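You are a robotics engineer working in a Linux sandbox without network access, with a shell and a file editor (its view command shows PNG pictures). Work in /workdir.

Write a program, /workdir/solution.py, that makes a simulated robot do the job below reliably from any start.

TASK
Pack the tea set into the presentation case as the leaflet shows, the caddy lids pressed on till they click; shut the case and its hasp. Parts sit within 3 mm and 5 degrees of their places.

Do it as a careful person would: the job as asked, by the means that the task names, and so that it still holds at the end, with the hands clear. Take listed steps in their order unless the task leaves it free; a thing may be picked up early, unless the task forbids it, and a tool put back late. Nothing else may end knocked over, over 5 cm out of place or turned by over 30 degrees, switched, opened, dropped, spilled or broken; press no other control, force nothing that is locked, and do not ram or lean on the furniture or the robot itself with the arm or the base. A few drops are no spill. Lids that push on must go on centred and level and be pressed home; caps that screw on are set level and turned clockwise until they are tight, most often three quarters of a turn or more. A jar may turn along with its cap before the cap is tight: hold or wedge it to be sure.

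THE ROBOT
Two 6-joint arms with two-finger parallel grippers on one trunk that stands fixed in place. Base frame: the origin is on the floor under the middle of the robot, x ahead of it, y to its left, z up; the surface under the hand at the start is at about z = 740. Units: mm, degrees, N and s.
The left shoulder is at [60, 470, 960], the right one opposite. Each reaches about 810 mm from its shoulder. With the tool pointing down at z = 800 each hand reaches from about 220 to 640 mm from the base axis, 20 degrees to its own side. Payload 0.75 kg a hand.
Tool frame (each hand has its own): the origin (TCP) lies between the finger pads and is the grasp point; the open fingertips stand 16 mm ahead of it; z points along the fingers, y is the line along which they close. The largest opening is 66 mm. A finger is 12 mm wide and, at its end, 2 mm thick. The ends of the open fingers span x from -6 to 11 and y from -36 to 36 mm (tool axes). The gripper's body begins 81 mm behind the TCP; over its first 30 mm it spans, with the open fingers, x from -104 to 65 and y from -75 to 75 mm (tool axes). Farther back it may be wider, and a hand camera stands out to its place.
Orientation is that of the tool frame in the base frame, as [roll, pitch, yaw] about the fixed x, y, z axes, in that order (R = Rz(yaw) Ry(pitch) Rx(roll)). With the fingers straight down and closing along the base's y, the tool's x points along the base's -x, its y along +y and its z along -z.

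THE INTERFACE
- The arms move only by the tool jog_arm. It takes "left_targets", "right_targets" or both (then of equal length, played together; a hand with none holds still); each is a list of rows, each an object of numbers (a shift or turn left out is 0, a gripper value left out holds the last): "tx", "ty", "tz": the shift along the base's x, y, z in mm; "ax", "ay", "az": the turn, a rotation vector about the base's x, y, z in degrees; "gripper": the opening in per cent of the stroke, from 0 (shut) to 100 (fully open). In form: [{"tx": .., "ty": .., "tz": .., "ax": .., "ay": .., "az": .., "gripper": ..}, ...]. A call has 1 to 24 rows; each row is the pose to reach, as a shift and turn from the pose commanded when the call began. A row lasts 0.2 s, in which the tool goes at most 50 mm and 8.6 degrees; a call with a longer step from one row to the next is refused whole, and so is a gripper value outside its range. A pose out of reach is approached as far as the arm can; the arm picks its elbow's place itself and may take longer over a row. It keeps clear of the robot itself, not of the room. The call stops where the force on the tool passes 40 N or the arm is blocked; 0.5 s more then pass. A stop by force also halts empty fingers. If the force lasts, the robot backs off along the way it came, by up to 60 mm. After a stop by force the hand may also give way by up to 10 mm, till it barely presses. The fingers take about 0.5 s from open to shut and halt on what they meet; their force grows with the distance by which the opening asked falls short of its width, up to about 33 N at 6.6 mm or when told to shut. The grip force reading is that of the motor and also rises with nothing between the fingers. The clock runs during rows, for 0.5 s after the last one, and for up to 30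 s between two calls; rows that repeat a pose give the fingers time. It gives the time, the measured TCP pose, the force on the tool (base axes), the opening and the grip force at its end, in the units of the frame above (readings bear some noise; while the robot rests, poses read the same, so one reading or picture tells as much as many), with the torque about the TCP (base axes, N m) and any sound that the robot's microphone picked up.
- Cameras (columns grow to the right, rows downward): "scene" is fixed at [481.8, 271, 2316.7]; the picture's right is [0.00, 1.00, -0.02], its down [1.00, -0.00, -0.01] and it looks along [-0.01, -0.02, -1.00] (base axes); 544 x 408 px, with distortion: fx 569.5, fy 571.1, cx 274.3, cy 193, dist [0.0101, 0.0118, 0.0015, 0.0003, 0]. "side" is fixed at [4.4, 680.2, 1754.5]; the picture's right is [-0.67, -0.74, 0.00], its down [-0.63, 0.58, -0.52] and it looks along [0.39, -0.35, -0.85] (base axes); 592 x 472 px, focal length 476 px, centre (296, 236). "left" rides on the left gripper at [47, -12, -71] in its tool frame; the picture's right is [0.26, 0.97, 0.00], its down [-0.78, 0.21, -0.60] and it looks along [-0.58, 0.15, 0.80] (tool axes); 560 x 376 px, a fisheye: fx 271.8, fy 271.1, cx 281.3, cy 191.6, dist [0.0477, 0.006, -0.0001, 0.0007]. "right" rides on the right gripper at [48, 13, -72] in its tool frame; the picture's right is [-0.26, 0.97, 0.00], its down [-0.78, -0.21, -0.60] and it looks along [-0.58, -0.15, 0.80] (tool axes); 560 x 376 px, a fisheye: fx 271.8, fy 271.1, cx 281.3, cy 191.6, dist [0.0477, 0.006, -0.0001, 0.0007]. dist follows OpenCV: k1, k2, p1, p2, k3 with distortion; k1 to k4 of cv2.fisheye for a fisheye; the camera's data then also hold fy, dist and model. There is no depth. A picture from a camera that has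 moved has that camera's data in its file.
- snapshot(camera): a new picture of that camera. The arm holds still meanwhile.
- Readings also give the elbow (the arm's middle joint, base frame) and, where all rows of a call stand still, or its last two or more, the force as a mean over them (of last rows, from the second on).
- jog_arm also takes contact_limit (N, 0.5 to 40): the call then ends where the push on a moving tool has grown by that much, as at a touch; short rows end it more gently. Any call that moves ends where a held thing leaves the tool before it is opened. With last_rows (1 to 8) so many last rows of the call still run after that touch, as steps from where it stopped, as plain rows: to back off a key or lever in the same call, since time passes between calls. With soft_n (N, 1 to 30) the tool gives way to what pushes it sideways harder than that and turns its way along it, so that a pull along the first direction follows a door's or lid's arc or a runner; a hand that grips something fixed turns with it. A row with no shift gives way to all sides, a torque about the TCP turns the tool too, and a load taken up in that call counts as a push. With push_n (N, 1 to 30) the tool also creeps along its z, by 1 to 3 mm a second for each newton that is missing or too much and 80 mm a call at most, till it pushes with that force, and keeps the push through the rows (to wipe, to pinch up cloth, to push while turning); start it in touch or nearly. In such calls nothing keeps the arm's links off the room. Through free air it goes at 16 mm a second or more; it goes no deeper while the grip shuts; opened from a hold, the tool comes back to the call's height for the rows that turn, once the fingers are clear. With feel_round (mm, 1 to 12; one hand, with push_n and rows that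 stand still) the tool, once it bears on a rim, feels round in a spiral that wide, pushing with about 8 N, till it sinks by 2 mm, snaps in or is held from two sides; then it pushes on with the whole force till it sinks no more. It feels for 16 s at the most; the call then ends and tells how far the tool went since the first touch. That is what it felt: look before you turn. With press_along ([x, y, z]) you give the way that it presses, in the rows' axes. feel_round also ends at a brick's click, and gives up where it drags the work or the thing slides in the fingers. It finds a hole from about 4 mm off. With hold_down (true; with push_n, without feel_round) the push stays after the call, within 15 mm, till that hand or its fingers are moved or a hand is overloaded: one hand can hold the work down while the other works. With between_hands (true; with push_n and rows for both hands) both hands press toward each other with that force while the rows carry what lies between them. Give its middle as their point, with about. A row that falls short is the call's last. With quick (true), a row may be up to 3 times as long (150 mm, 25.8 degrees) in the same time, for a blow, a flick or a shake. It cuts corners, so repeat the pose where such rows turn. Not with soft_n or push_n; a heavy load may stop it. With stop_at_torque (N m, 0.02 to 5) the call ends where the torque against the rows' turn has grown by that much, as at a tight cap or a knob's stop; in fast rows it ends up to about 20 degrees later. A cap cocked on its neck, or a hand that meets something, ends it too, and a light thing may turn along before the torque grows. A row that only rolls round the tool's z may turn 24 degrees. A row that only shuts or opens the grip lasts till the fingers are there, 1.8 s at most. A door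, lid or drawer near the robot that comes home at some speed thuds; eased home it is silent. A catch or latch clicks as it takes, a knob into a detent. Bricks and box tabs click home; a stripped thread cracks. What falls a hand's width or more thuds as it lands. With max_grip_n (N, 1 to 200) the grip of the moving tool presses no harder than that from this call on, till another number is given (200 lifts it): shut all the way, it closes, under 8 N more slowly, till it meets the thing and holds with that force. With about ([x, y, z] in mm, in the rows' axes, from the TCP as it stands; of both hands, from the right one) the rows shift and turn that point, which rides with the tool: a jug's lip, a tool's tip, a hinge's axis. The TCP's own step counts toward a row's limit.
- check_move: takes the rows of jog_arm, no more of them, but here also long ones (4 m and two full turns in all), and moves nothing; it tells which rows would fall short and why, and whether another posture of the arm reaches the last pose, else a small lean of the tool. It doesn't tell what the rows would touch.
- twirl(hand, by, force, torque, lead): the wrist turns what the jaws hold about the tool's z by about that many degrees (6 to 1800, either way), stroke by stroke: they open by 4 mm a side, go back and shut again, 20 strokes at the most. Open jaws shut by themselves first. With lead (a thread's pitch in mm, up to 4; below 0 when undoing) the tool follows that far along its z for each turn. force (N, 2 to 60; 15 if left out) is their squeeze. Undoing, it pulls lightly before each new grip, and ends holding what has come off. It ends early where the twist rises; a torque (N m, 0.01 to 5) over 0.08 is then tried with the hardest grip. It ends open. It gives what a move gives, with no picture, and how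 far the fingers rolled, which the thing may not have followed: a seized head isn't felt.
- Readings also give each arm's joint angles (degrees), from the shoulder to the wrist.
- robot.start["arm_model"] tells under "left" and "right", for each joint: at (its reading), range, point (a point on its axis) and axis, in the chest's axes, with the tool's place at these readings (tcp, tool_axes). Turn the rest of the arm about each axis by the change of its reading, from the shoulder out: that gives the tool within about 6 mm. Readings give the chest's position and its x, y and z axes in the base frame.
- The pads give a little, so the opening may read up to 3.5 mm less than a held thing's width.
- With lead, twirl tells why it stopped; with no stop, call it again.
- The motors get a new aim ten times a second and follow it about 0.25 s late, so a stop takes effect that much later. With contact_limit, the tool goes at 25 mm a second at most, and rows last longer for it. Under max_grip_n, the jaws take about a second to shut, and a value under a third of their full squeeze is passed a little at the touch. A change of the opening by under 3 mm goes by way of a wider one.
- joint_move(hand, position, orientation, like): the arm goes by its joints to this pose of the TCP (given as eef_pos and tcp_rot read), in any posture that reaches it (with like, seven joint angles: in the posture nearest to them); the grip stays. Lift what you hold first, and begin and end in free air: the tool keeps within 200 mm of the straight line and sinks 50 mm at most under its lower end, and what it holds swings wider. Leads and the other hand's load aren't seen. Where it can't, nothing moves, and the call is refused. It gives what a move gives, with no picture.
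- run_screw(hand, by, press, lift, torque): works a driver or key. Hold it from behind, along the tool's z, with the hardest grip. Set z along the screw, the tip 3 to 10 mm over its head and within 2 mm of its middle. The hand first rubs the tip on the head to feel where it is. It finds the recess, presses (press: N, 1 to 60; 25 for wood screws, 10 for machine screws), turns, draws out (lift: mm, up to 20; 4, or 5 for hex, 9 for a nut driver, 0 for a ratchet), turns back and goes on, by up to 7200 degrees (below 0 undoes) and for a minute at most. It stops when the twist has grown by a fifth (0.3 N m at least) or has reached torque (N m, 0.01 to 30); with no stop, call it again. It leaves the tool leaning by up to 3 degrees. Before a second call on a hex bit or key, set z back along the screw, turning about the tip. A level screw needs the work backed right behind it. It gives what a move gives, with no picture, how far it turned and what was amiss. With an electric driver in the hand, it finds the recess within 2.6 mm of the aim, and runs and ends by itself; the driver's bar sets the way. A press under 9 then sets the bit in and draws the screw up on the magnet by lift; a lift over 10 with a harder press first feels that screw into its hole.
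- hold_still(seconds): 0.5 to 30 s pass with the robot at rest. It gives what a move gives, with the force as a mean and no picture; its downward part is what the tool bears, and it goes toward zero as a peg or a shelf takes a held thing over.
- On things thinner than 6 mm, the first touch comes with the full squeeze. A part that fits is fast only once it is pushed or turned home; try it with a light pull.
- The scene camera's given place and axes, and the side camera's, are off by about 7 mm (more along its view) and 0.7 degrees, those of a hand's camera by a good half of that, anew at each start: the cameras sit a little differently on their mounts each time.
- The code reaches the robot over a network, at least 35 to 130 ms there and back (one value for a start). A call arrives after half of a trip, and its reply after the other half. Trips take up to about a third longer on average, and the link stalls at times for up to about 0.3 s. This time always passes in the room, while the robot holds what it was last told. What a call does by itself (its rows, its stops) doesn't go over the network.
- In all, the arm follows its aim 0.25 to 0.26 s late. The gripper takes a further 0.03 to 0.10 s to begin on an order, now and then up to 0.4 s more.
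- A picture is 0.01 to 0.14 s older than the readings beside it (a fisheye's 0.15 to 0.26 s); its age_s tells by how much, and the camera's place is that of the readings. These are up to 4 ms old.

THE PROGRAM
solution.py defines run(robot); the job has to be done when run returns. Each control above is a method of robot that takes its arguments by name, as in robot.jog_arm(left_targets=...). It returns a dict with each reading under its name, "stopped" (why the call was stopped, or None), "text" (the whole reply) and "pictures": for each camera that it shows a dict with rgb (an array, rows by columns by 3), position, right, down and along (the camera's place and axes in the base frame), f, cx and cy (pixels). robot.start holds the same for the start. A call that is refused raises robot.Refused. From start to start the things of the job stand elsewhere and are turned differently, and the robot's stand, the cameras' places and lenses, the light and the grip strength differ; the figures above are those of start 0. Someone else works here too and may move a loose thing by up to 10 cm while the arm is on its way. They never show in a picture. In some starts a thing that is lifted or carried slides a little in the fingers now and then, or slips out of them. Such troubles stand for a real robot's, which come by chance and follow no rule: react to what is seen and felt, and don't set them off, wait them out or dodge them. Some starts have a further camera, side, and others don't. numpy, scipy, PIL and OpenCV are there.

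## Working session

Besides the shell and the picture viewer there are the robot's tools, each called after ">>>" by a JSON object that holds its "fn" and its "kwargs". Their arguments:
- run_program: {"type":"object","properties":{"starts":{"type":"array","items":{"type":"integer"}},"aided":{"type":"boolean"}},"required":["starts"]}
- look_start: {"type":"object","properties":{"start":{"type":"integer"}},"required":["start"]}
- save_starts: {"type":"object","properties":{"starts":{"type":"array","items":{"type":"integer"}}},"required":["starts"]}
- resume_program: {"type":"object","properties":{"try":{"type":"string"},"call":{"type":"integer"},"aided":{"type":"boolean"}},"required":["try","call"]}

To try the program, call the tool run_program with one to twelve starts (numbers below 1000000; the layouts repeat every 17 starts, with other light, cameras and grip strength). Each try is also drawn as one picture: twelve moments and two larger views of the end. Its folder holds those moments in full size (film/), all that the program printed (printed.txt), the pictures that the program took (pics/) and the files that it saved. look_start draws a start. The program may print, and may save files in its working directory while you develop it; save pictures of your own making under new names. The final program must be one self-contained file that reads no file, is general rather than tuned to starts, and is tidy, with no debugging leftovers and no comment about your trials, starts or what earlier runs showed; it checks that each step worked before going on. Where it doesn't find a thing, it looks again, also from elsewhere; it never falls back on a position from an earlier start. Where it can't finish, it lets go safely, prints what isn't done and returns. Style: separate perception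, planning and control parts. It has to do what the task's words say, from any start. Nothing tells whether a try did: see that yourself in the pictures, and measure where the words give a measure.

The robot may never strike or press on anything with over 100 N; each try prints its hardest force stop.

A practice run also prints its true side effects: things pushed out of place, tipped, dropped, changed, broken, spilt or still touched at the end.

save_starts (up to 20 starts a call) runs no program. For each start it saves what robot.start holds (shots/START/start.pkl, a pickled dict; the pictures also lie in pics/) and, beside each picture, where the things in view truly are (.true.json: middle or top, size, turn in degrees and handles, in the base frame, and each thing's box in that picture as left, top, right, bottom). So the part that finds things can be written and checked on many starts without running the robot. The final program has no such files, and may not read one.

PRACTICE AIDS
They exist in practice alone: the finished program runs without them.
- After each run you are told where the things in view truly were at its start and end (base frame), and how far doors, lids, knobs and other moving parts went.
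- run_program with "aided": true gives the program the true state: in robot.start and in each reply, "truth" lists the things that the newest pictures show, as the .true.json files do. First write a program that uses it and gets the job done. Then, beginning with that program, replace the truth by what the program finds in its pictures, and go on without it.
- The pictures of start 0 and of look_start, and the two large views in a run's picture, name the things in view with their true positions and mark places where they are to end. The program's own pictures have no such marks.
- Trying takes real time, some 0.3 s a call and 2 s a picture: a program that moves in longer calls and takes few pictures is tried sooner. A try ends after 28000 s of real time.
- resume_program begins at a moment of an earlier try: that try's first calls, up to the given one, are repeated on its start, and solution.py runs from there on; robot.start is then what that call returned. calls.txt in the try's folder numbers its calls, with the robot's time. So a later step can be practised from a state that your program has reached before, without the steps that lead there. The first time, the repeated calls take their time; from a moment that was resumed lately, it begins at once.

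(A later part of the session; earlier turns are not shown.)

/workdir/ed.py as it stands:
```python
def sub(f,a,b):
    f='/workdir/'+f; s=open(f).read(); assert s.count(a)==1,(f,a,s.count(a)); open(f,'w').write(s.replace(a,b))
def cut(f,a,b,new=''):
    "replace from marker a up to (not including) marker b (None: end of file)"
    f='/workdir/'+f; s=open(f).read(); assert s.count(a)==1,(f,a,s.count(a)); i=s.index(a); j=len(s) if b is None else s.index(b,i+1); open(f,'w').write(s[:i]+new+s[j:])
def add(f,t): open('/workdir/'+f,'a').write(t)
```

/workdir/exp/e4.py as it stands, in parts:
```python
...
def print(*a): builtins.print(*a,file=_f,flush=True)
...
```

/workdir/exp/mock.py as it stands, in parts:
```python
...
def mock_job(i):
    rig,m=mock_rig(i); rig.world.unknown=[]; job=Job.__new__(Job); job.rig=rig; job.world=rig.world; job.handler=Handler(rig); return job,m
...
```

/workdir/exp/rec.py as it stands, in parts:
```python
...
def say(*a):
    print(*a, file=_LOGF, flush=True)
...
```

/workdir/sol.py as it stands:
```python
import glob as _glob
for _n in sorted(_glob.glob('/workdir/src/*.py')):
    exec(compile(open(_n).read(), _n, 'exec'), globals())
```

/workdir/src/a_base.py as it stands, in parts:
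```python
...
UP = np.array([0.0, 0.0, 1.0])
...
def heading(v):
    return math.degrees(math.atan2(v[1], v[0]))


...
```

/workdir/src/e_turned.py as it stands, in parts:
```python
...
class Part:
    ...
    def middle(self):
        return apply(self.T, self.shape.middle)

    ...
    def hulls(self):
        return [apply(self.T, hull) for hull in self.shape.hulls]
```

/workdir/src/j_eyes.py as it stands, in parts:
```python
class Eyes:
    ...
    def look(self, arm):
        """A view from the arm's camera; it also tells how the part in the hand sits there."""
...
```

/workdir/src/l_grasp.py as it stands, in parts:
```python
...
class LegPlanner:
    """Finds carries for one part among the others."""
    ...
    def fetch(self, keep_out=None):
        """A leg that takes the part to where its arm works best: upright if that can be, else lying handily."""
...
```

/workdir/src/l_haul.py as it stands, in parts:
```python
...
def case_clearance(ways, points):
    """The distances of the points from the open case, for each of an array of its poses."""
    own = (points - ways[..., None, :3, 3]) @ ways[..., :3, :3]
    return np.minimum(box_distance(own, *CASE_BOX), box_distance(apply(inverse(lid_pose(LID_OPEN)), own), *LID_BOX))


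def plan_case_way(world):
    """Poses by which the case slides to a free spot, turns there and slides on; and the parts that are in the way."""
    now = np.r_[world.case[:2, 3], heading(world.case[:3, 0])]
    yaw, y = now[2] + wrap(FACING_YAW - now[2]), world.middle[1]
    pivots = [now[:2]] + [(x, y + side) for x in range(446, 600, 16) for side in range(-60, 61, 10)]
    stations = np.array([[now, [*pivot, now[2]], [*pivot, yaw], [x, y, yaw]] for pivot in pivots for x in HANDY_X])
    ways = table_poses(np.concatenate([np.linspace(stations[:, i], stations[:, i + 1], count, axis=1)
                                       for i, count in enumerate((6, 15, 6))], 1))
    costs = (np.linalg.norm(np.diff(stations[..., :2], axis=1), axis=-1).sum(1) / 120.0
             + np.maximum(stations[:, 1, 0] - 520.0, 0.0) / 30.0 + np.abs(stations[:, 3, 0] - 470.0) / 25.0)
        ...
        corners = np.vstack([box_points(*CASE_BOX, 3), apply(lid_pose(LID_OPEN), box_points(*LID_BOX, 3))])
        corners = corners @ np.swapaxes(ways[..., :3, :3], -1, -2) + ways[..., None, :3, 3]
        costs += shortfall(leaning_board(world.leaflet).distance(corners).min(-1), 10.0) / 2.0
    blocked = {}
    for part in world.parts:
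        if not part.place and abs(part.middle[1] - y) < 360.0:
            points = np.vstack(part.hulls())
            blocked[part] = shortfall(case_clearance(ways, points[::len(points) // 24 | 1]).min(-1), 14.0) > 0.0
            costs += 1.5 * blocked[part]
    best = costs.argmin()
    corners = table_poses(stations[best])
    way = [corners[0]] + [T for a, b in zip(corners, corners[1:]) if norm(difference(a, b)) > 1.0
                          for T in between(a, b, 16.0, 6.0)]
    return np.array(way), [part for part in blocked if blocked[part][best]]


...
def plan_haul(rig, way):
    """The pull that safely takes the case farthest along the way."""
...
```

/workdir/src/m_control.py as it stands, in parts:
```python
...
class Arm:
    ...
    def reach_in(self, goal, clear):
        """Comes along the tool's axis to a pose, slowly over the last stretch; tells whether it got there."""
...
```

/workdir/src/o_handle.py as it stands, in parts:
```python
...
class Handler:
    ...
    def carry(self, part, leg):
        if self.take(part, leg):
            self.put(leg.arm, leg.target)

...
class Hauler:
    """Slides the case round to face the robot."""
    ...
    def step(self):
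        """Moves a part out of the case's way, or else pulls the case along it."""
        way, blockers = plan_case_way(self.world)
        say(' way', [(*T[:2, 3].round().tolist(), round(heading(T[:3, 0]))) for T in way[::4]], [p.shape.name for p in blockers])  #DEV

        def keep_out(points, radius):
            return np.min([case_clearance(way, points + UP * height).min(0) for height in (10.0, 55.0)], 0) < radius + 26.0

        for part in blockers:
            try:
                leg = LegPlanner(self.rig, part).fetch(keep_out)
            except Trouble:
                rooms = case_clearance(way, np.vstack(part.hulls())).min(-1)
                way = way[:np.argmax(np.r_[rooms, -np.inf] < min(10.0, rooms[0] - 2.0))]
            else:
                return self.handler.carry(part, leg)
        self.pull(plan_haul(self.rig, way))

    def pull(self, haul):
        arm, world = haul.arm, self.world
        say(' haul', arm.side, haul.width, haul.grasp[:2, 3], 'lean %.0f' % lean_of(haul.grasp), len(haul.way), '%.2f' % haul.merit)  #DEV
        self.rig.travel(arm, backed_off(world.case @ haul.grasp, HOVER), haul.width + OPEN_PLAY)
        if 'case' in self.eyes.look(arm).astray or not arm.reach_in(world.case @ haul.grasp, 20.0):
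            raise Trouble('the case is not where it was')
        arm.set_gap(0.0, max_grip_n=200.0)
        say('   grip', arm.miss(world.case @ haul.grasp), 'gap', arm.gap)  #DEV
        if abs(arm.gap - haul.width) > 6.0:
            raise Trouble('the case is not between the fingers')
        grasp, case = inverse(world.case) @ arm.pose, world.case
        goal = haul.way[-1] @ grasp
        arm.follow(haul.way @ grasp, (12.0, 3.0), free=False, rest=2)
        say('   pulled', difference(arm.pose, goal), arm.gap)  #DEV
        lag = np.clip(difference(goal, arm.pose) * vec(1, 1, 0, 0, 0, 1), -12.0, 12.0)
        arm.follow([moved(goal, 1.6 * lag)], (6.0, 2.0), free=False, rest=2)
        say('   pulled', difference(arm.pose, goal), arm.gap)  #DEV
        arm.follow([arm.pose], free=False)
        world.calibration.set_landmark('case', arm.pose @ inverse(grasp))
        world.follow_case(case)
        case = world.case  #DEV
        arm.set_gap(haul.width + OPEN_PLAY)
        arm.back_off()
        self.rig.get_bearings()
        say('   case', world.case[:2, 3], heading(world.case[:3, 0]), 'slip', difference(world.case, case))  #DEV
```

```bash
cd /workdir && ./py - <<'E'
from ed import *
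sub('src/o_handle.py',"if 'case' in self.eyes.look(arm).astray or not arm.reach_in(world.case @ haul.grasp, 20.0):","if 'case' in self.rig.eyes.look(arm).astray or not arm.reach_in(world.case @ haul.grasp, 20.0):")
E
cat exp/mk.py; (timeout 500 ./py exp/mock.py haul 0 1 2 3 5 6 7 8 > /tmp/m1.txt 2>&1 &  timeout 500 ./py exp/mock.py haul 4 9 10 11 12 13 14 15 16 > /tmp/m2.txt 2>&1; wait); cat /tmp/m1.txt /tmp/m2.txt
```

```text
from dev import *
from sol import *
RUNS={int(os.path.basename(r).split('start')[1]):os.path.basename(r) for r in glob.glob('/workdir/runs/01[123]_start*')}
def truth_of(run):
    d={}
    for n,k,o in calls_of(run,False):
        for t in o.get('truth') or []: d[(t['name'],tuple(t['centre']))]=t
    return list(d.values())
def load(i):
    D=pickle.load(open(f'/workdir/exp/sv{i}.pkl','rb'))
    for v in D['views']+[D['top']]:
        v.image=cv2.GaussianBlur(v.raw.astype(np.float32),(0,0),0.6)*np.float32(v.gains); v.labels=materials(v.image)
    return D
class Fake:
    def __init__(s,start): s.start=start
    def snapshot(s,**k): return s.o
if __name__=='__main__':
  for i in range(17):
    it=(c for c in calls_of(RUNS[i]) if c[0]!='note'); robot=Fake(next(it)[2]); rig=Rig(robot); views=[]
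    rig.world.survey_from_above(rig.eyes.overhead(robot.start['pictures']['scene']))
    for n,k,o in it:
        robot.o=o
        if n=='jog_arm': rig.arms['right_targets' in k].take(o)
        elif k['camera']=='scene': top=rig.eyes.find_landmarks()
        else: views.append(rig.eyes.look(rig.arms[k['camera']=='right']))
    a=[v.astray for v in views if v.astray]
    for v in views: rig.eyes.relocate(v)
    if a: print('astray',a)
    top.place(rig.calibration.mount('scene'))
    print(i,len(views),' '.join('%d/%d'%tuple(np.sum(list(v.support.values()),0)) if v.support else '-' for v in views))
    for v in views+[top]:
        v.gains=(v.image/np.maximum(cv2.GaussianBlur(v.raw.astype(np.float32),(0,0),0.6),1e-6))[200,280]; del v.image, v.labels
    pickle.dump(dict(world=rig.world,views=views,top=top,truth=truth_of(RUNS[i])),open(f'exp/sv{i}.pkl','wb'))
def rig_of(i):
    D=load(i); rig=Rig(Fake(next(calls_of(RUNS[i]))[2])); W=D['world']; rig.world=W; rig.calibration=W.calibration; rig.eyes.world=W; rig.eyes.calibration=W.calibration
    for a in rig.arms: a.calibration=W.calibration; a.angles=a.linkage.solve(rig.parking_pose(a))[0]
    S={s.name:s for s in TEA_SET}; W.parts=[Part(S[n],T,1.0) for n,T in pickle.load(open(f'/workdir/exp/parts{i}.pkl','rb'))]
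    return rig,D
===== 0 [502.77 179.29] [462. 140.]
 way [(503.0, 179.0, -10), (446.0, 170.0, -10), (446.0, 170.0, -33), (446.0, 170.0, -56), (446.0, 170.0, -79), (457.0, 150.0, -90)] ['sieve', 'saucer', 'cup']
 way [(503.0, 179.0, -10), (446.0, 170.0, -10), (446.0, 170.0, -33), (446.0, 170.0, -56), (446.0, 170.0, -79), (457.0, 150.0, -90)] ['saucer', 'cup']
 way [(503.0, 179.0, -10), (446.0, 170.0, -10), (446.0, 170.0, -33), (446.0, 170.0, -56), (446.0, 170.0, -79), (457.0, 150.0, -90)] ['cup']
 way [(503.0, 179.0, -10), (446.0, 170.0, -10), (446.0, 170.0, -33), (446.0, 170.0, -56), (446.0, 170.0, -79), (457.0, 150.0, -90)] []
 haul left 48.300000000000004 [-34.   -78.85] lean 0 21 1.29
calls 55 cpu 21
===== 1 [556.02  83.94] [444.  34.]
 way [(556.0, 84.0, -13), (542.0, 54.0, -19), (542.0, 54.0, -43), (542.0, 54.0, -66), (542.0, 54.0, -90), (491.0, 38.0, -90)] ['cup']
 way [(556.0, 84.0, -13), (542.0, 54.0, -19), (542.0, 54.0, -43), (542.0, 54.0, -66), (542.0, 54.0, -90), (491.0, 38.0, -90)] []
 haul left 48.300000000000004 [-108.    -78.85] lean 0 21 1.28
calls 30 cpu 10
===== 2 [601.33  74.49] [464.  70.]
 way [(601.0, 74.0, 10), (558.0, 70.0, 4), (558.0, 70.0, -19), (558.0, 70.0, -43), (558.0, 70.0, -66), (558.0, 70.0, -90), (494.0, 70.0, -90)] ['red caddy', 'infuser']
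 way [(601.0, 74.0, 10), (558.0, 70.0, 4), (558.0, 70.0, -19), (558.0, 70.0, -43), (558.0, 70.0, -66), (558.0, 70.0, -90), (494.0, 70.0, -90)] ['infuser']
 way [(601.0, 74.0, 10), (558.0, 70.0, 4), (558.0, 70.0, -19), (558.0, 70.0, -43), (558.0, 70.0, -66), (558.0, 70.0, -90), (494.0, 70.0, -90)] []
 haul left 22.599999999999994 [-151.7   -25.48] lean 10 24 0.93
calls 43 cpu 11
===== 3 [529.43  21.4 ] [504.  10.]
 way [(529.0, 21.0, -90), (478.0, 10.0, -90)] ['cup']
 way [(529.0, 21.0, -90), (478.0, 10.0, -90)] []
 haul right 48.300000000000004 [108.   -78.85] lean 0 4 1.29
calls 24 cpu 5
===== 5 [503.29 119.82] [452. 130.]
 way [(503.0, 120.0, -20), (446.0, 120.0, -20), (446.0, 120.0, -44), (446.0, 120.0, -67), (446.0, 120.0, -90)] ['teapot lid']
 way [(503.0, 120.0, -20), (446.0, 120.0, -20), (446.0, 120.0, -44), (446.0, 120.0, -67), (446.0, 120.0, -90)] []
 haul left 48.300000000000004 [-34.   -78.85] lean 0 18 1.29
calls 27 cpu 14
===== 6 [562.14 145.  ] [504. 122.]
 way [(562.0, 145.0, 175), (508.0, 135.0, 175), (494.0, 132.0, -167), (494.0, 132.0, -143), (494.0, 132.0, -120), (494.0, 132.0, -96)] []
 haul left 48.300000000000004 [ 34.   -78.85] lean 0 23 1.29
calls 13 cpu 6
===== 7 [550.28  30.02] [462.  32.]
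 way [(550.0, 30.0, 21), (526.0, 22.0, 9), (526.0, 22.0, -14), (526.0, 22.0, -37), (526.0, 22.0, -61), (526.0, 22.0, -84), (490.0, 30.0, -90)] ['saucer']
 way [(550.0, 30.0, 21), (526.0, 22.0, 9), (526.0, 22.0, -14), (526.0, 22.0, -37), (526.0, 22.0, -61), (526.0, 22.0, -84), (490.0, 30.0, -90)] []
 haul right 48.300000000000004 [-114.    -78.85] lean 0 12 0.45
 way [(526.0, 22.0, -37), (510.0, 22.0, -49), (510.0, 22.0, -72), (499.0, 25.0, -90)] []
 haul left 48.300000000000004 [-108.    -78.85] lean 0 14 1.29
calls 38 cpu 10
===== 8 [484.24  10.54] [466.  12.]
 way [(484.0, 11.0, -175), (478.0, 22.0, -158), (478.0, 22.0, -135), (478.0, 22.0, -113), (478.0, 22.0, -90)] ['teapot lid']
 way [(484.0, 11.0, -175), (478.0, 22.0, -158), (478.0, 22.0, -135), (478.0, 22.0, -113), (478.0, 22.0, -90)] []
 haul left 48.300000000000004 [-40.   -78.85] lean 0 17 1.28
calls 26 cpu 11
===== 4 [548.5   12.75] [506.  12.]
 way [(548.0, 13.0, -87), (494.0, 12.0, -87)] ['sieve']
 way [(548.0, 13.0, -87), (494.0, 12.0, -87)] []
 haul left 48.300000000000004 [-108.    -78.85] lean 0 5 1.29
calls 24 cpu 11
===== 9 [468.82 -27.09] [472. -30.]
calls 0 cpu 0
===== 10 [504.69  71.1 ] [458.  80.]
 way [(505.0, 71.0, -92)] []
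 haul right 48.300000000000004 [108.   -78.85] lean 0 3 1.29
calls 11 cpu 3
===== 11 [548.09  60.36] [468.  66.]
 way [(548.0, 60.0, 179), (494.0, 66.0, 179), (494.0, 66.0, -158), (494.0, 66.0, -136), (494.0, 66.0, -113), (494.0, 66.0, -90)] ['saucer', 'saucer', 'red caddy', 'cup']
 way [(548.0, 60.0, 179), (494.0, 66.0, 179), (494.0, 66.0, -158), (494.0, 66.0, -136), (494.0, 66.0, -113), (494.0, 66.0, -90)] ['saucer', 'saucer', 'red caddy', 'cup']
 way [(548.0, 60.0, 179), (494.0, 66.0, 179), (494.0, 66.0, -158), (494.0, 66.0, -136), (494.0, 66.0, -113), (494.0, 66.0, -90)] ['saucer', 'saucer', 'red caddy', 'cup']
 way [(548.0, 60.0, 179), (494.0, 66.0, 179), (494.0, 66.0, -158), (494.0, 66.0, -136), (494.0, 66.0, -113), (494.0, 66.0, -90)] ['saucer', 'saucer', 'red caddy', 'cup']
 way [(548.0, 60.0, 179), (494.0, 66.0, 179), (494.0, 66.0, -158), (494.0, 66.0, -136), (494.0, 66.0, -113), (494.0, 66.0, -90)] ['saucer', 'saucer', 'red caddy', 'cup']
 way [(548.0, 60.0, 179), (494.0, 66.0, 179), (494.0, 66.0, -158), (494.0, 66.0, -136), (494.0, 66.0, -113), (494.0, 66.0, -90)] ['saucer', 'saucer', 'red caddy', 'cup']
 way [(548.0, 60.0, 179), (494.0, 66.0, 179), (494.0, 66.0, -158), (494.0, 66.0, -136), (494.0, 66.0, -113), (494.0, 66.0, -90)] ['saucer', 'saucer', 'red caddy', 'cup']
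 way [(548.0, 60.0, 179), (494.0, 66.0, 179), (494.0, 66.0, -158), (494.0, 66.0, -136), (494.0, 66.0, -113), (494.0, 66.0, -90)] ['saucer', 'saucer', 'red caddy', 'cup']
 way [(548.0, 60.0, 179), (494.0, 66.0, 179), (494.0, 66.0, -158), (494.0, 66.0, -136), (494.0, 66.0, -113), (494.0, 66.0, -90)] ['saucer', 'saucer', 'red caddy', 'cup']
 way [(548.0, 60.0, 179), (494.0, 66.0, 179), (494.0, 66.0, -158), (494.0, 66.0, -136), (494.0, 66.0, -113), (494.0, 66.0, -90)] ['saucer', 'saucer', 'red caddy', 'cup']
 way [(548.0, 60.0, 179), (494.0, 66.0, 179), (494.0, 66.0, -158), (494.0, 66.0, -136), (494.0, 66.0, -113), (494.0, 66.0, -90)] ['saucer', 'saucer', 'red caddy', 'cup']
 way [(548.0, 60.0, 179), (494.0, 66.0, 179), (494.0, 66.0, -158), (494.0, 66.0, -136), (494.0, 66.0, -113), (494.0, 66.0, -90)] ['saucer', 'saucer', 'red caddy', 'cup']
 way [(548.0, 60.0, 179), (494.0, 66.0, 179), (494.0, 66.0, -158), (494.0, 66.0, -136), (494.0, 66.0, -113), (494.0, 66.0, -90)] ['saucer', 'saucer', 'red caddy', 'cup']
 way [(548.0, 60.0, 179), (494.0, 66.0, 179), (494.0, 66.0, -158), (494.0, 66.0, -136), (494.0, 66.0, -113), (494.0, 66.0, -90)] ['saucer', 'saucer', 'red caddy', 'cup']
 way [(548.0, 60.0, 179), (494.0, 66.0, 179), (494.0, 66.0, -158), (494.0, 66.0, -136), (494.0, 66.0, -113), (494.0, 66.0, -90)] ['saucer', 'saucer', 'red caddy', 'cup']
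 way [(548.0, 60.0, 179), (494.0, 66.0, 179), (494.0, 66.0, -158), (494.0, 66.0, -136), (494.0, 66.0, -113), (494.0, 66.0, -90)] ['saucer', 'saucer', 'red caddy', 'cup']
FAILED turning the case toward the robot
calls 208 cpu 103
===== 12 [493.81 -27.91] [502. -26.]
 way [(494.0, -28.0, 4), (462.0, -26.0, -7), (462.0, -26.0, -31), (462.0, -26.0, -55), (462.0, -26.0, -78)] ['pitcher', 'saucer', 'teapot lid']
 way [(494.0, -28.0, 4), (462.0, -26.0, -7), (462.0, -26.0, -31), (462.0, -26.0, -55), (462.0, -26.0, -78)] ['saucer', 'teapot lid']
 way [(494.0, -28.0, 4), (462.0, -26.0, -7), (462.0, -26.0, -31), (462.0, -26.0, -55), (462.0, -26.0, -78)] ['teapot lid']
 way [(494.0, -28.0, 4), (462.0, -26.0, -7), (462.0, -26.0, -31), (462.0, -26.0, -55), (462.0, -26.0, -78)] []
 haul right 48.300000000000004 [-40.   -78.85] lean 0 18 1.28
calls 56 cpu 25
===== 13 [468.26  72.12] [466.  68.]
calls 0 cpu 0
===== 14 [494.49 -31.94] [456. -26.]
calls 0 cpu 0
===== 15 [623.48 217.54] [498. 226.]
 way [(623.0, 218.0, -19), (567.0, 217.0, -19), (510.0, 216.0, -19), (510.0, 216.0, -43), (510.0, 216.0, -66), (510.0, 216.0, -90)] ['saucer', 'saucer', 'pitcher', 'green caddy']
 way [(623.0, 218.0, -19), (567.0, 217.0, -19), (510.0, 216.0, -19), (510.0, 216.0, -43), (510.0, 216.0, -66), (510.0, 216.0, -90)] ['saucer', 'pitcher', 'green caddy']
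 way [(623.0, 218.0, -19), (567.0, 217.0, -19), (510.0, 216.0, -19), (510.0, 216.0, -43), (510.0, 216.0, -66), (510.0, 216.0, -90)] ['pitcher', 'green caddy']
 way [(623.0, 218.0, -19), (567.0, 217.0, -19), (510.0, 216.0, -19), (510.0, 216.0, -43), (510.0, 216.0, -66), (510.0, 216.0, -90)] ['green caddy']
 way [(623.0, 218.0, -19), (567.0, 217.0, -19), (510.0, 216.0, -19), (510.0, 216.0, -43), (510.0, 216.0, -66), (510.0, 216.0, -90)] []
 haul left 48.300000000000004 [-108.    -78.85] lean 0 23 1.29
calls 71 cpu 22
===== 16 [ 652.2  -158.84] [ 458. -148.]
 way [(652.0, -159.0, -179), (589.0, -165.0, -179), (558.0, -168.0, -167), (558.0, -168.0, -143), (558.0, -168.0, -120), (558.0, -168.0, -96), (518.0, -158.0, -90)] ['green caddy']
 way [(652.0, -159.0, -179), (589.0, -165.0, -179), (558.0, -168.0, -167), (558.0, -168.0, -143), (558.0, -168.0, -120), (558.0, -168.0, -96), (518.0, -158.0, -90)] []
 haul right 48.300000000000004 [110.82 -78.85] lean 10 27 1.27
calls 30 cpu 8
```

```bash
cd /workdir && cat src/j_find.py
```

```text
# ======================================================================
# Perception: finding the parts in several views
# ======================================================================

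SHAPES_OF_MATERIAL = [((BROWN,), 0.5, (SAUCER,)), ((RED, RUST), 0.01, (RED_CADDY, RED_LID)),
                      ((GREEN, OLIVE), 0.01, (GREEN_CADDY, GREEN_LID)),
                      ((GREY, DARK), 0.5, (CUP, TEAPOT, PITCHER, INFUSER, SIEVE, POT_LID))]
SURE = 0.7
SLIDING = spread(2, 2, 0.02, 0.01, 0.01, 0.01)
LYING_FLAT, LYING_TILTED = spread(8, 8, 0.05, 0.02, 0.02, 10), spread(8, 8, 2, 6, 6, 10)


class Footprints:
    """What some views show just above the ground, in the cells of a grid."""
    cell = 3.0

    def __init__(self, world, views, low, high):
        self.world, self.views = world, views
        grid = np.stack(np.meshgrid(*(np.arange(a, b, self.cell) for a, b in zip(low, high)), [0.0], indexing='ij'), -1)
        self.shape, self.points = grid.shape[:2], grid.reshape(-1, 3)
        self.points[:, 2] = world.ground(self.points) + 7.0
        self.open = world.in_work_area(self.points)
        self.pixels = [view.project(self.points) for view in views]
        self.labels = np.array([sample(view.labels, uv, DARK, cv2.INTER_NEAREST) for view, uv in zip(views, self.pixels)])
        distances = np.array([np.linalg.norm(self.points - view.eye, axis=1) for view in views])
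        self.weights = np.float32(np.clip(330.0 / distances, 0, 1) ** 2 * (distances < 520.0))
        for view, weights in zip(views, self.weights):
            weights *= view.shows(self.points) & ~world.behind_case(view.eye, self.points, 4.0)
        self.inside_case = world.over_case(self.points, 4.0)
        clutter = np.uint8(~self.open | ~self.bare() & (self.weights.sum(0) > 0)).reshape(self.shape)
        wide = cv2.morphologyEx(np.pad(clutter, 40, 'edge'), cv2.MORPH_OPEN, cv2.getStructuringElement(cv2.MORPH_ELLIPSE, (39, 39)))
        self.open &= wide[40:-40, 40:-40].ravel() == 0
        for part in world.parts:
            self.explain(part)

    def explain(self, part):
        """Leaves out the pixels that show this part."""
        for view, pixels, weights in zip(self.views, self.pixels, self.weights):
            mask = np.zeros_like(view.hidden)
            for hull in part.hulls():
                paint_hull(mask, view, hull)
            if mask.any():
                weights *= sample(grown(mask, 2), pixels, 0, cv2.INTER_NEAREST) == 0

    def share(self, kinds, cells=slice(None)):
        return np.sum(self.weights[:, cells] * among(self.labels[:, cells], kinds), 0)

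    def bare(self):
        share = np.where(self.inside_case, self.share((LINING, BAMBOO, NAVY, BOARD, DARK)), self.share((TABLE, BOARD, BAMBOO)))
        return share > 0.3 * self.weights.sum(0)

    def spots(self):
        """Gives the middles of unexplained patches, the widest first, each with the shapes that its colours allow."""
        while True:
            total = self.weights.sum(0)
            taken = np.uint8(self.open & (total > 0.2) & ~self.bare()).reshape(self.shape)
            width = cv2.distanceTransform(np.pad(taken, 1), cv2.DIST_L2, 5)[1:-1, 1:-1] * self.cell
            if width.max() < 8.5:
                return
            spot = self.points[cv2.GaussianBlur(width, (0, 0), 1.0).argmax()]
            away = np.linalg.norm((self.points - spot)[:, :2], axis=1)
            near = (away < 25.0) & (taken.ravel() > 0)
            self.open &= away > max(width.max(), 15.0)
            yield spot, [shape for kinds, least, shapes in SHAPES_OF_MATERIAL for shape in shapes
                         if self.share(kinds, near).sum() > least * total[near].sum()]

    def scoop(self):
        """The rough pose of the longish patch that is yellower than the boards, or None."""
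        yellow = np.zeros(len(self.points))
        for view, pixels, labels, weights in zip(self.views, self.pixels, self.labels, self.weights):
            level = np.log(sample(view.image, pixels) + 3)
            yellow += weights * (level[:, 1] - level[:, 2]) * among(labels, (BOARD, BAMBOO, LINING))
        yellow = yellow / (self.weights.sum(0) + 1e-3) + 0.07 * (self.points[:, 2] < TABLE_Z + 10.0)
        yellow = np.float32(np.clip(yellow - 0.33, 0, 0.12) / 0.12 * (self.open & ~self.inside_case)).reshape(self.shape)
        offsets = self.cell * np.moveaxis(np.indices((49, 49)) - 24.0, 0, -1)
        best = (0.35, None)
        for yaw in range(0, 180, 5):
            beyond = np.max(np.abs(offsets @ turn_z(yaw)[:2, :2]) - vec(SCOOP.half_length, SCOOP.radius), -1)
            inner, outer = beyond < 0, (beyond > 3) & (beyond < 12)
            merit = cv2.filter2D(yellow, -1, np.float32(inner / inner.sum() - outer / outer.sum()),
                                 borderType=cv2.BORDER_CONSTANT)
            if merit.max() > best[0]:
                best = (merit.max(), pose(self.points[merit.argmax()] - 7.0 * UP, turn_z(yaw)))
        return best[1]


def best_sights(world, views, spot, count, but=()):
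    """The views that show the spot best, each with the pixels in which something may hide it."""
    around = spot + 25.0 * np.vstack([np.eye(3), -np.eye(3)[:2], 2 * UP])
    merits = [np.mean(view.shows(around) & ~world.behind_case(view.eye, around)) ** 2 * view.scale_at(spot)
              for view in views]
    return [(views[i], world.hidden_at(views[i], spot + 10.0 * UP, but))
            for i in np.argsort(merits)[::-1][:count] if merits[i] > 0.55 * max(merits)]


def resting_poses(world, shape, spot):
    """Ways in which the shape may rest with its middle over the spot, each with the information that it holds."""
    ring = Edges.circle(spot, 30.0, ANY_CHANGE, 24)
    levels = world.ground(ring.point)

    def over_spot(R):
        return pose(spot - R @ shape.middle, R)

    for level in np.unique(levels):
        for tilt in shape.tilts:
            for yaw in range(0, 360, 30) if tilt % 180 else [0]:
                T = over_spot(turn_z(yaw) @ turn([0, tilt, 0]))
                yield shifted(T, UP * (level - apply(T, shape.body)[:, 2].min())), LYING_TILTED if tilt % 180 else LYING_FLAT
    if np.ptp(levels):
        downhill = unit((levels.mean() - levels) @ ring.outward)
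        for tilt in (12, 25):
            yield world.dropped(shape, over_spot(turn(np.cross(UP, downhill) * tilt))), LYING_TILTED


def scoop_rests(world, T):
    """Ways in which the scoop may rest about the pose T: level, or with one end on something higher."""
    level = pose(T[:3, 3], turn_z(heading(T[:3, 0])))
    poses = [world.dropped(SCOOP, level @ pose(R=turn([0, pitch, 0]))) for pitch in np.arange(-12, 12.1, 0.5)]
    lowest = min(poses, key=lambda T: T[2, 3])
    prior = LYING_FLAT if lowest[2, 2] > 0.9999 else spread(8, 8, 0.3, 0.5, 0.5, 10)
    return [(shifted(lowest, lowest[:3, 1] * side), prior) for side in (0.0, 2.5, -2.5)]


def evidence(view, hidden, edges, uv, normals):
    """How well the picture bears out each edge sample at the pixels uv (up to 1), and whether it can tell."""
    seen = sample(hidden, uv, 1, cv2.INTER_NEAREST) == 0
    step = normals * max(1.5, 1.8 * view.scale_at(edges.point.mean(0)))
    inner, outer = np.log(sample(view.image, np.stack([uv - step, uv + step])) + 10)
    sharp = np.clip(strength(outer - inner, edges.change) / 0.3, -0.5, 1.0)
    within = np.maximum(view.holds(uv - step, edges.inside), sharp * (edges.inside >= MIRROR))
    return seen * np.where(edges.inside > 0, within - view.holds(uv + step, edges.inside), sharp), seen


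def contrast(shape, T, sights, shifts):
    """For each shift of the shape, roughly the share of its edges that the pictures have."""
    gain, count = np.zeros(len(shifts)), 8.0
    middle = apply(T, shape.middle)
    for view, hidden in sights:
        edges = shape.outline(apply(inverse(T), view.eye))[::2].placed(T)
        if len(edges):
            uv, normals = view.trace(edges)
            uv = uv + (view.project(middle + shifts) - view.project(middle))[:, None]
            gains, seen = evidence(view, hidden, edges, uv, normals)
            gain, count = gain + gains.sum(1), count + seen.sum(1)
    return gain / count


def aim_teapot(T, sights):
    """The teapot's pose, turned about its axis till its spout and its handle lie on those in the pictures."""
    def merit(T):
        total = 0.0
        for view, hidden in sights:
            edges = TEAPOT.tubes(apply(inverse(T), view.eye)).placed(T)
            if len(edges):
                gains, seen = evidence(view, hidden, edges, *view.trace(edges))
                total += gains.sum() - 0.3 * seen.sum()
        return total

    return max((T @ pose(R=turn_z(angle)) for angle in np.arange(0.0, 360.0, 2.5)), key=merit)


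def merit_of(shape, T, sights):
    """The share of the shape's edges that the pictures have, where each view may be a little off."""
    fits = [refine(shape.outline, [sight], T, SLIDING, (3, 2)) for sight in sights]
    return sum(fit.agreeing for fit in fits) / (sum(fit.visible for fit in fits) + 10.0)


def best_rest(shape, starts, sights):
    """The part that results from the most promising of some (pose, information) to start from."""
    def fitted(shape, T, prior):
        reaches = (7, 5, 4, 3, 2) if sights[0][0].scale_at(T[:3, 3]) > 1.3 else (4, 3, 2)
        T = refine(shape.outline, sights, T, prior, reaches).T
        return Part(shape, T, merit_of(shape, T, sights) + 0.04 * (T[2, 2] > 0.999)), prior

    part, prior = max((fitted(shape.core, *start) for start in starts), key=lambda fit: fit[0].merit)
    return fitted(shape, aim_teapot(part.T, sights), prior)[0] if shape is TEAPOT else part


def identify(world, sights, spot, shapes):
    """For each shape that may lie at the spot, the part that best explains the views."""
    slant = np.mean([(view.eye - spot) / (view.eye - spot)[2] for view, _ in sights], 0) - UP
    grid = cube_grid(45.0, 2.5)
    grid = grid[grid[:, 2] == 0]
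    parts, best_rough = {}, 0.0
    for upright in (True, False):
        guesses = {shape: [] for shape in shapes}
        for shape in shapes:
            reach = slant * 0.45 * shape.height
            along = np.clip(grid @ reach / (reach @ reach + 1e-6), -1, 1)
            shifts = grid[np.linalg.norm(grid - along[:, None] * reach, axis=1) < 13.0]
            for T, prior in resting_poses(world, shape, spot + 0.9 * reach):
                if upright == (T[2, 2] > 0.999):
                    merits = contrast(shape.core, T, sights[:3], shifts)
                    guesses[shape].append((merits.max(), shifted(T, shifts[merits.argmax()]), prior))
                    best_rough = max(best_rough, merits.max())
        for shape in shapes:
            starts = [guess[1:] for guess in sorted(guesses[shape], key=lambda guess: -guess[0])[:4]
                      if guess[0] > max(best_rough - 0.22, 0.2)]
            if starts:
                part = best_rest(shape, starts, sights)
                parts[shape] = max(part, parts.get(shape, part), key=lambda part: part.merit)
        if any(part.merit > SURE + 0.06 for part in parts.values()):
            break
    return parts


def find_parts(world, views, low, high):
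    """The parts that the set still lacks, as far as the views show them between two corners; and the spots in doubt."""
    footprints = Footprints(world, views, low, high)
    missing, spots = world.missing(), []
    for spot, shapes in footprints.spots():
        parts = identify(world, best_sights(world, views, spot, 4), spot, [shape for shape in shapes if shape in missing])
        spots.append((spot, parts))
        best = max(parts.values(), key=lambda part: part.merit, default=None)
        if best and best.merit > 0.45:
            footprints.explain(best)
    merits = np.array([[parts[shape].merit if shape in parts else 0.0 for shape in missing] for _, parts in spots])
    found, doubtful = [], dict(enumerate(spot for spot, _ in spots))
    for i, k in zip(*linear_sum_assignment(merits.reshape(len(spots), len(missing)), maximize=True)):
        if merits[i, k] > 0.45:
            part = spots[i][1][missing[k]]
            found.append(part)
            if part.merit > max([SURE] + [other.merit + 0.04 for other in spots[i][1].values() if other is not part]):
                del doubtful[i]
    T = footprints.scoop() if SCOOP in missing else None
    if T is not None:
        found.append(best_rest(SCOOP, scoop_rests(world, T), best_sights(world, views, T[:3, 3], 3)))
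    return found, [doubtful[i] for i in sorted(doubtful, key=lambda i: -merits[i].max(initial=0.0))]
```

```bash
cd /workdir && cat > /tmp/t.py <<'E'
import sys
sys.argv=['x','v']
from mock import *
job,m=mock_job(11)
w=job.world
for it in range(3):
    way,bl=plan_case_way(w)
    print([(p.shape.name,p.middle.round(), case_clearance(way,np.vstack(p.hulls())).min().round()) for p in bl])
    Hauler(job.rig).step()
E
./py /tmp/t.py 2>&1 | cut -c1-400
```

```text
[('saucer', array([ 427., -120.,  755.]), np.float64(-14.0)), ('saucer', array([314., 113., 747.]), np.float64(-14.0)), ('red caddy', array([514., 275., 777.]), np.float64(0.0)), ('cup', array([320., -14., 757.]), np.float64(-16.0))]
 way [(548.0, 60.0, 179), (494.0, 66.0, 179), (494.0, 66.0, -158), (494.0, 66.0, -136), (494.0, 66.0, -113), (494.0, 66.0, -90)] ['saucer', 'saucer', 'red caddy', 'cup']
   reached [ 0. -0.  0.]
   grip [0. 0. 0.] gap 54.95757575757576 width 55.95757575757576
   put risk 0.06
   above [ 0. -0.  0.]
   seated [ 0. -0. -1.]
[('saucer', array([ 427., -120.,  755.]), np.float64(-14.0)), ('saucer', array([404., 230., 747.]), np.float64(-14.0)), ('red caddy', array([514., 275., 777.]), np.float64(0.0)), ('cup', array([320., -14., 757.]), np.float64(-16.0))]
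 way [(548.0, 60.0, 179), (494.0, 66.0, 179), (494.0, 66.0, -158), (494.0, 66.0, -136), (494.0, 66.0, -113), (494.0, 66.0, -90)] ['saucer', 'saucer', 'red caddy', 'cup']
   reached [ 0. -0.  0.]
   grip [ 0. -0.  0.] gap 54.95757575757576 width 55.95757575757576
   put risk 0.05
   above [ 0. -0.  0.]
   seated [ 0. -0. -1.]
[('saucer', array([ 427., -120.,  755.]), np.float64(-14.0)), ('saucer', array([404., 230., 747.]), np.float64(-14.0)), ('red caddy', array([514., 275., 777.]), np.float64(0.0)), ('cup', array([320., -14., 757.]), np.float64(-16.0))]
 way [(548.0, 60.0, 179), (494.0, 66.0, 179), (494.0, 66.0, -158), (494.0, 66.0, -136), (494.0, 66.0, -113), (494.0, 66.0, -90)] ['saucer', 'saucer', 'red caddy', 'cup']
   reached [ 0. -0.  0.]
   grip [ 0. -0.  0.] gap 54.95757575757576 width 55.95757575757576
   put risk 0.05
   above [ 0. -0.  0.]
   seated [ 0. -0. -1.]
```

```bash
cd /workdir && ./py - <<'E'
from ed import *
sub('src/l_haul.py','''def plan_case_way(world):
    """Poses by which the case slides to a free spot, turns there and slides on; and the parts that are in the way."""''','''def plan_case_way(world, stuck):
    """Poses by which the case slides to a free spot, turns there and slides on; and the parts that are in the way.

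    The stuck parts cannot be moved for now.
    """''')
sub('src/l_haul.py',"costs += 1.5 * blocked[part]","costs += (12.0 if part in stuck else 1.5) * blocked[part]")
cut('src/o_handle.py',"        way, blockers = plan_case_way(self.world)","    def pull(self",'''        stuck = []

        def keep_out(points, radius):
            return np.min([case_clearance(way, points + UP * height).min(0) for height in (10.0, 55.0)], 0) < radius + 26.0

        while True:
            way, blockers = plan_case_way(self.world, stuck)
            say(' way', [(*T[:2, 3].round().tolist(), round(heading(T[:3, 0]))) for T in way[::4]], [p.shape.name for p in blockers])  #DEV
            part = next((part for part in blockers if part not in stuck), None)
            if part is None:
                break
            try:
                leg = LegPlanner(self.rig, part).fetch(keep_out)
            except Trouble:
                stuck.append(part)
            else:
                return self.handler.carry(part, leg)
        for part in blockers:
            rooms = case_clearance(way, np.vstack(part.hulls())).min(-1)
            way = way[:np.argmax(np.r_[rooms, -np.inf] < min(10.0, rooms[0] - 2.0))]
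        self.pull(plan_haul(self.rig, way))

''')
E
timeout 500 ./py exp/mock.py haul 11 | cut -c1-300
```

```text
===== 11 [548.09  60.36] [468.  66.]
 way [(548.0, 60.0, 179), (494.0, 66.0, 179), (494.0, 66.0, -158), (494.0, 66.0, -136), (494.0, 66.0, -113), (494.0, 66.0, -90)] ['saucer', 'saucer', 'red caddy', 'cup']
 way [(548.0, 60.0, 179), (494.0, 66.0, 179), (494.0, 66.0, -158), (494.0, 66.0, -136), (494.0, 66.0, -113), (494.0, 66.0, -90)] ['saucer', 'saucer', 'red caddy', 'cup']
 way [(548.0, 60.0, 179), (494.0, 66.0, 179), (494.0, 66.0, -158), (494.0, 66.0, -136), (494.0, 66.0, -113), (494.0, 66.0, -90)] ['saucer', 'red caddy', 'cup']
 way [(548.0, 60.0, 179), (494.0, 66.0, 179), (494.0, 66.0, -158), (494.0, 66.0, -136), (494.0, 66.0, -113), (494.0, 66.0, -90)] ['saucer', 'red caddy', 'cup']
 way [(548.0, 60.0, 179), (494.0, 66.0, 179), (494.0, 66.0, -158), (494.0, 66.0, -136), (494.0, 66.0, -113), (494.0, 66.0, -90)] ['saucer', 'cup']
 way [(548.0, 60.0, 179), (494.0, 66.0, 179), (494.0, 66.0, -158), (494.0, 66.0, -136), (494.0, 66.0, -113), (494.0, 66.0, -90)] ['saucer', 'cup']
 way [(548.0, 60.0, 179), (494.0, 66.0, 179), (494.0, 66.0, -158), (494.0, 66.0, -136), (494.0, 66.0, -113), (494.0, 66.0, -90)] ['saucer']
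 way [(548.0, 60.0, 179), (494.0, 66.0, 179), (494.0, 66.0, -158), (494.0, 66.0, -136), (494.0, 66.0, -113), (494.0, 66.0, -90)] ['saucer']
 haul left 48.300000000000004 [ 34.   -78.85] lean 0 8 1.29
 way [(494.0, 66.0, -158), (494.0, 66.0, -136), (494.0, 66.0, -113), (494.0, 66.0, -90)] ['saucer']
 way [(494.0, 66.0, -158), (494.0, 66.0, -136), (494.0, 66.0, -113), (494.0, 66.0, -90)] ['saucer']Traceback (most recent call last):
  File "/workdir/exp/mock.py", line 71, in <module>
    try: job.work()
         ~~~~~~~~^^
  File "/workdir/src/p_job.py", line 17, in work
    self.insist('turning the case toward the robot', lambda: is_handy(world) or any(part.place for part in world.parts),
    ~~~~~~~~~~~^^^^^^^^^^^^^^^^^^^^^^^^^^^^^^^^^^^^^^^^^^^^^^^^^^^^^^^^^^^^^^^^^^^^^^^^^^^^^^^^^^^^^^^^^^^^^^^^^^^^^^^^^
                Hauler(self.rig).step, 16)
                ^^^^^^^^^^^^^^^^^^^^^^^^^^
  File "/workdir/src/p_job.py", line 28, in insist
    step()
    ~~~~^^
  File "/workdir/src/o_handle.py", line 174, in step
    self.pull(plan_haul(self.rig, way))
              ~~~~~~~~~^^^^^^^^^^^^^^^
  File "/workdir/src/l_haul.py", line 95, in plan_haul
    merit = step / (len(way) - 1) + 0.3 * (step == len(way) - 1) - 0.05 * worst.min() - 0.35 * (width < 40.0)
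            ~~~~~^~~~~~~~~~~~~~~~
ZeroDivisionError: division by zero
```

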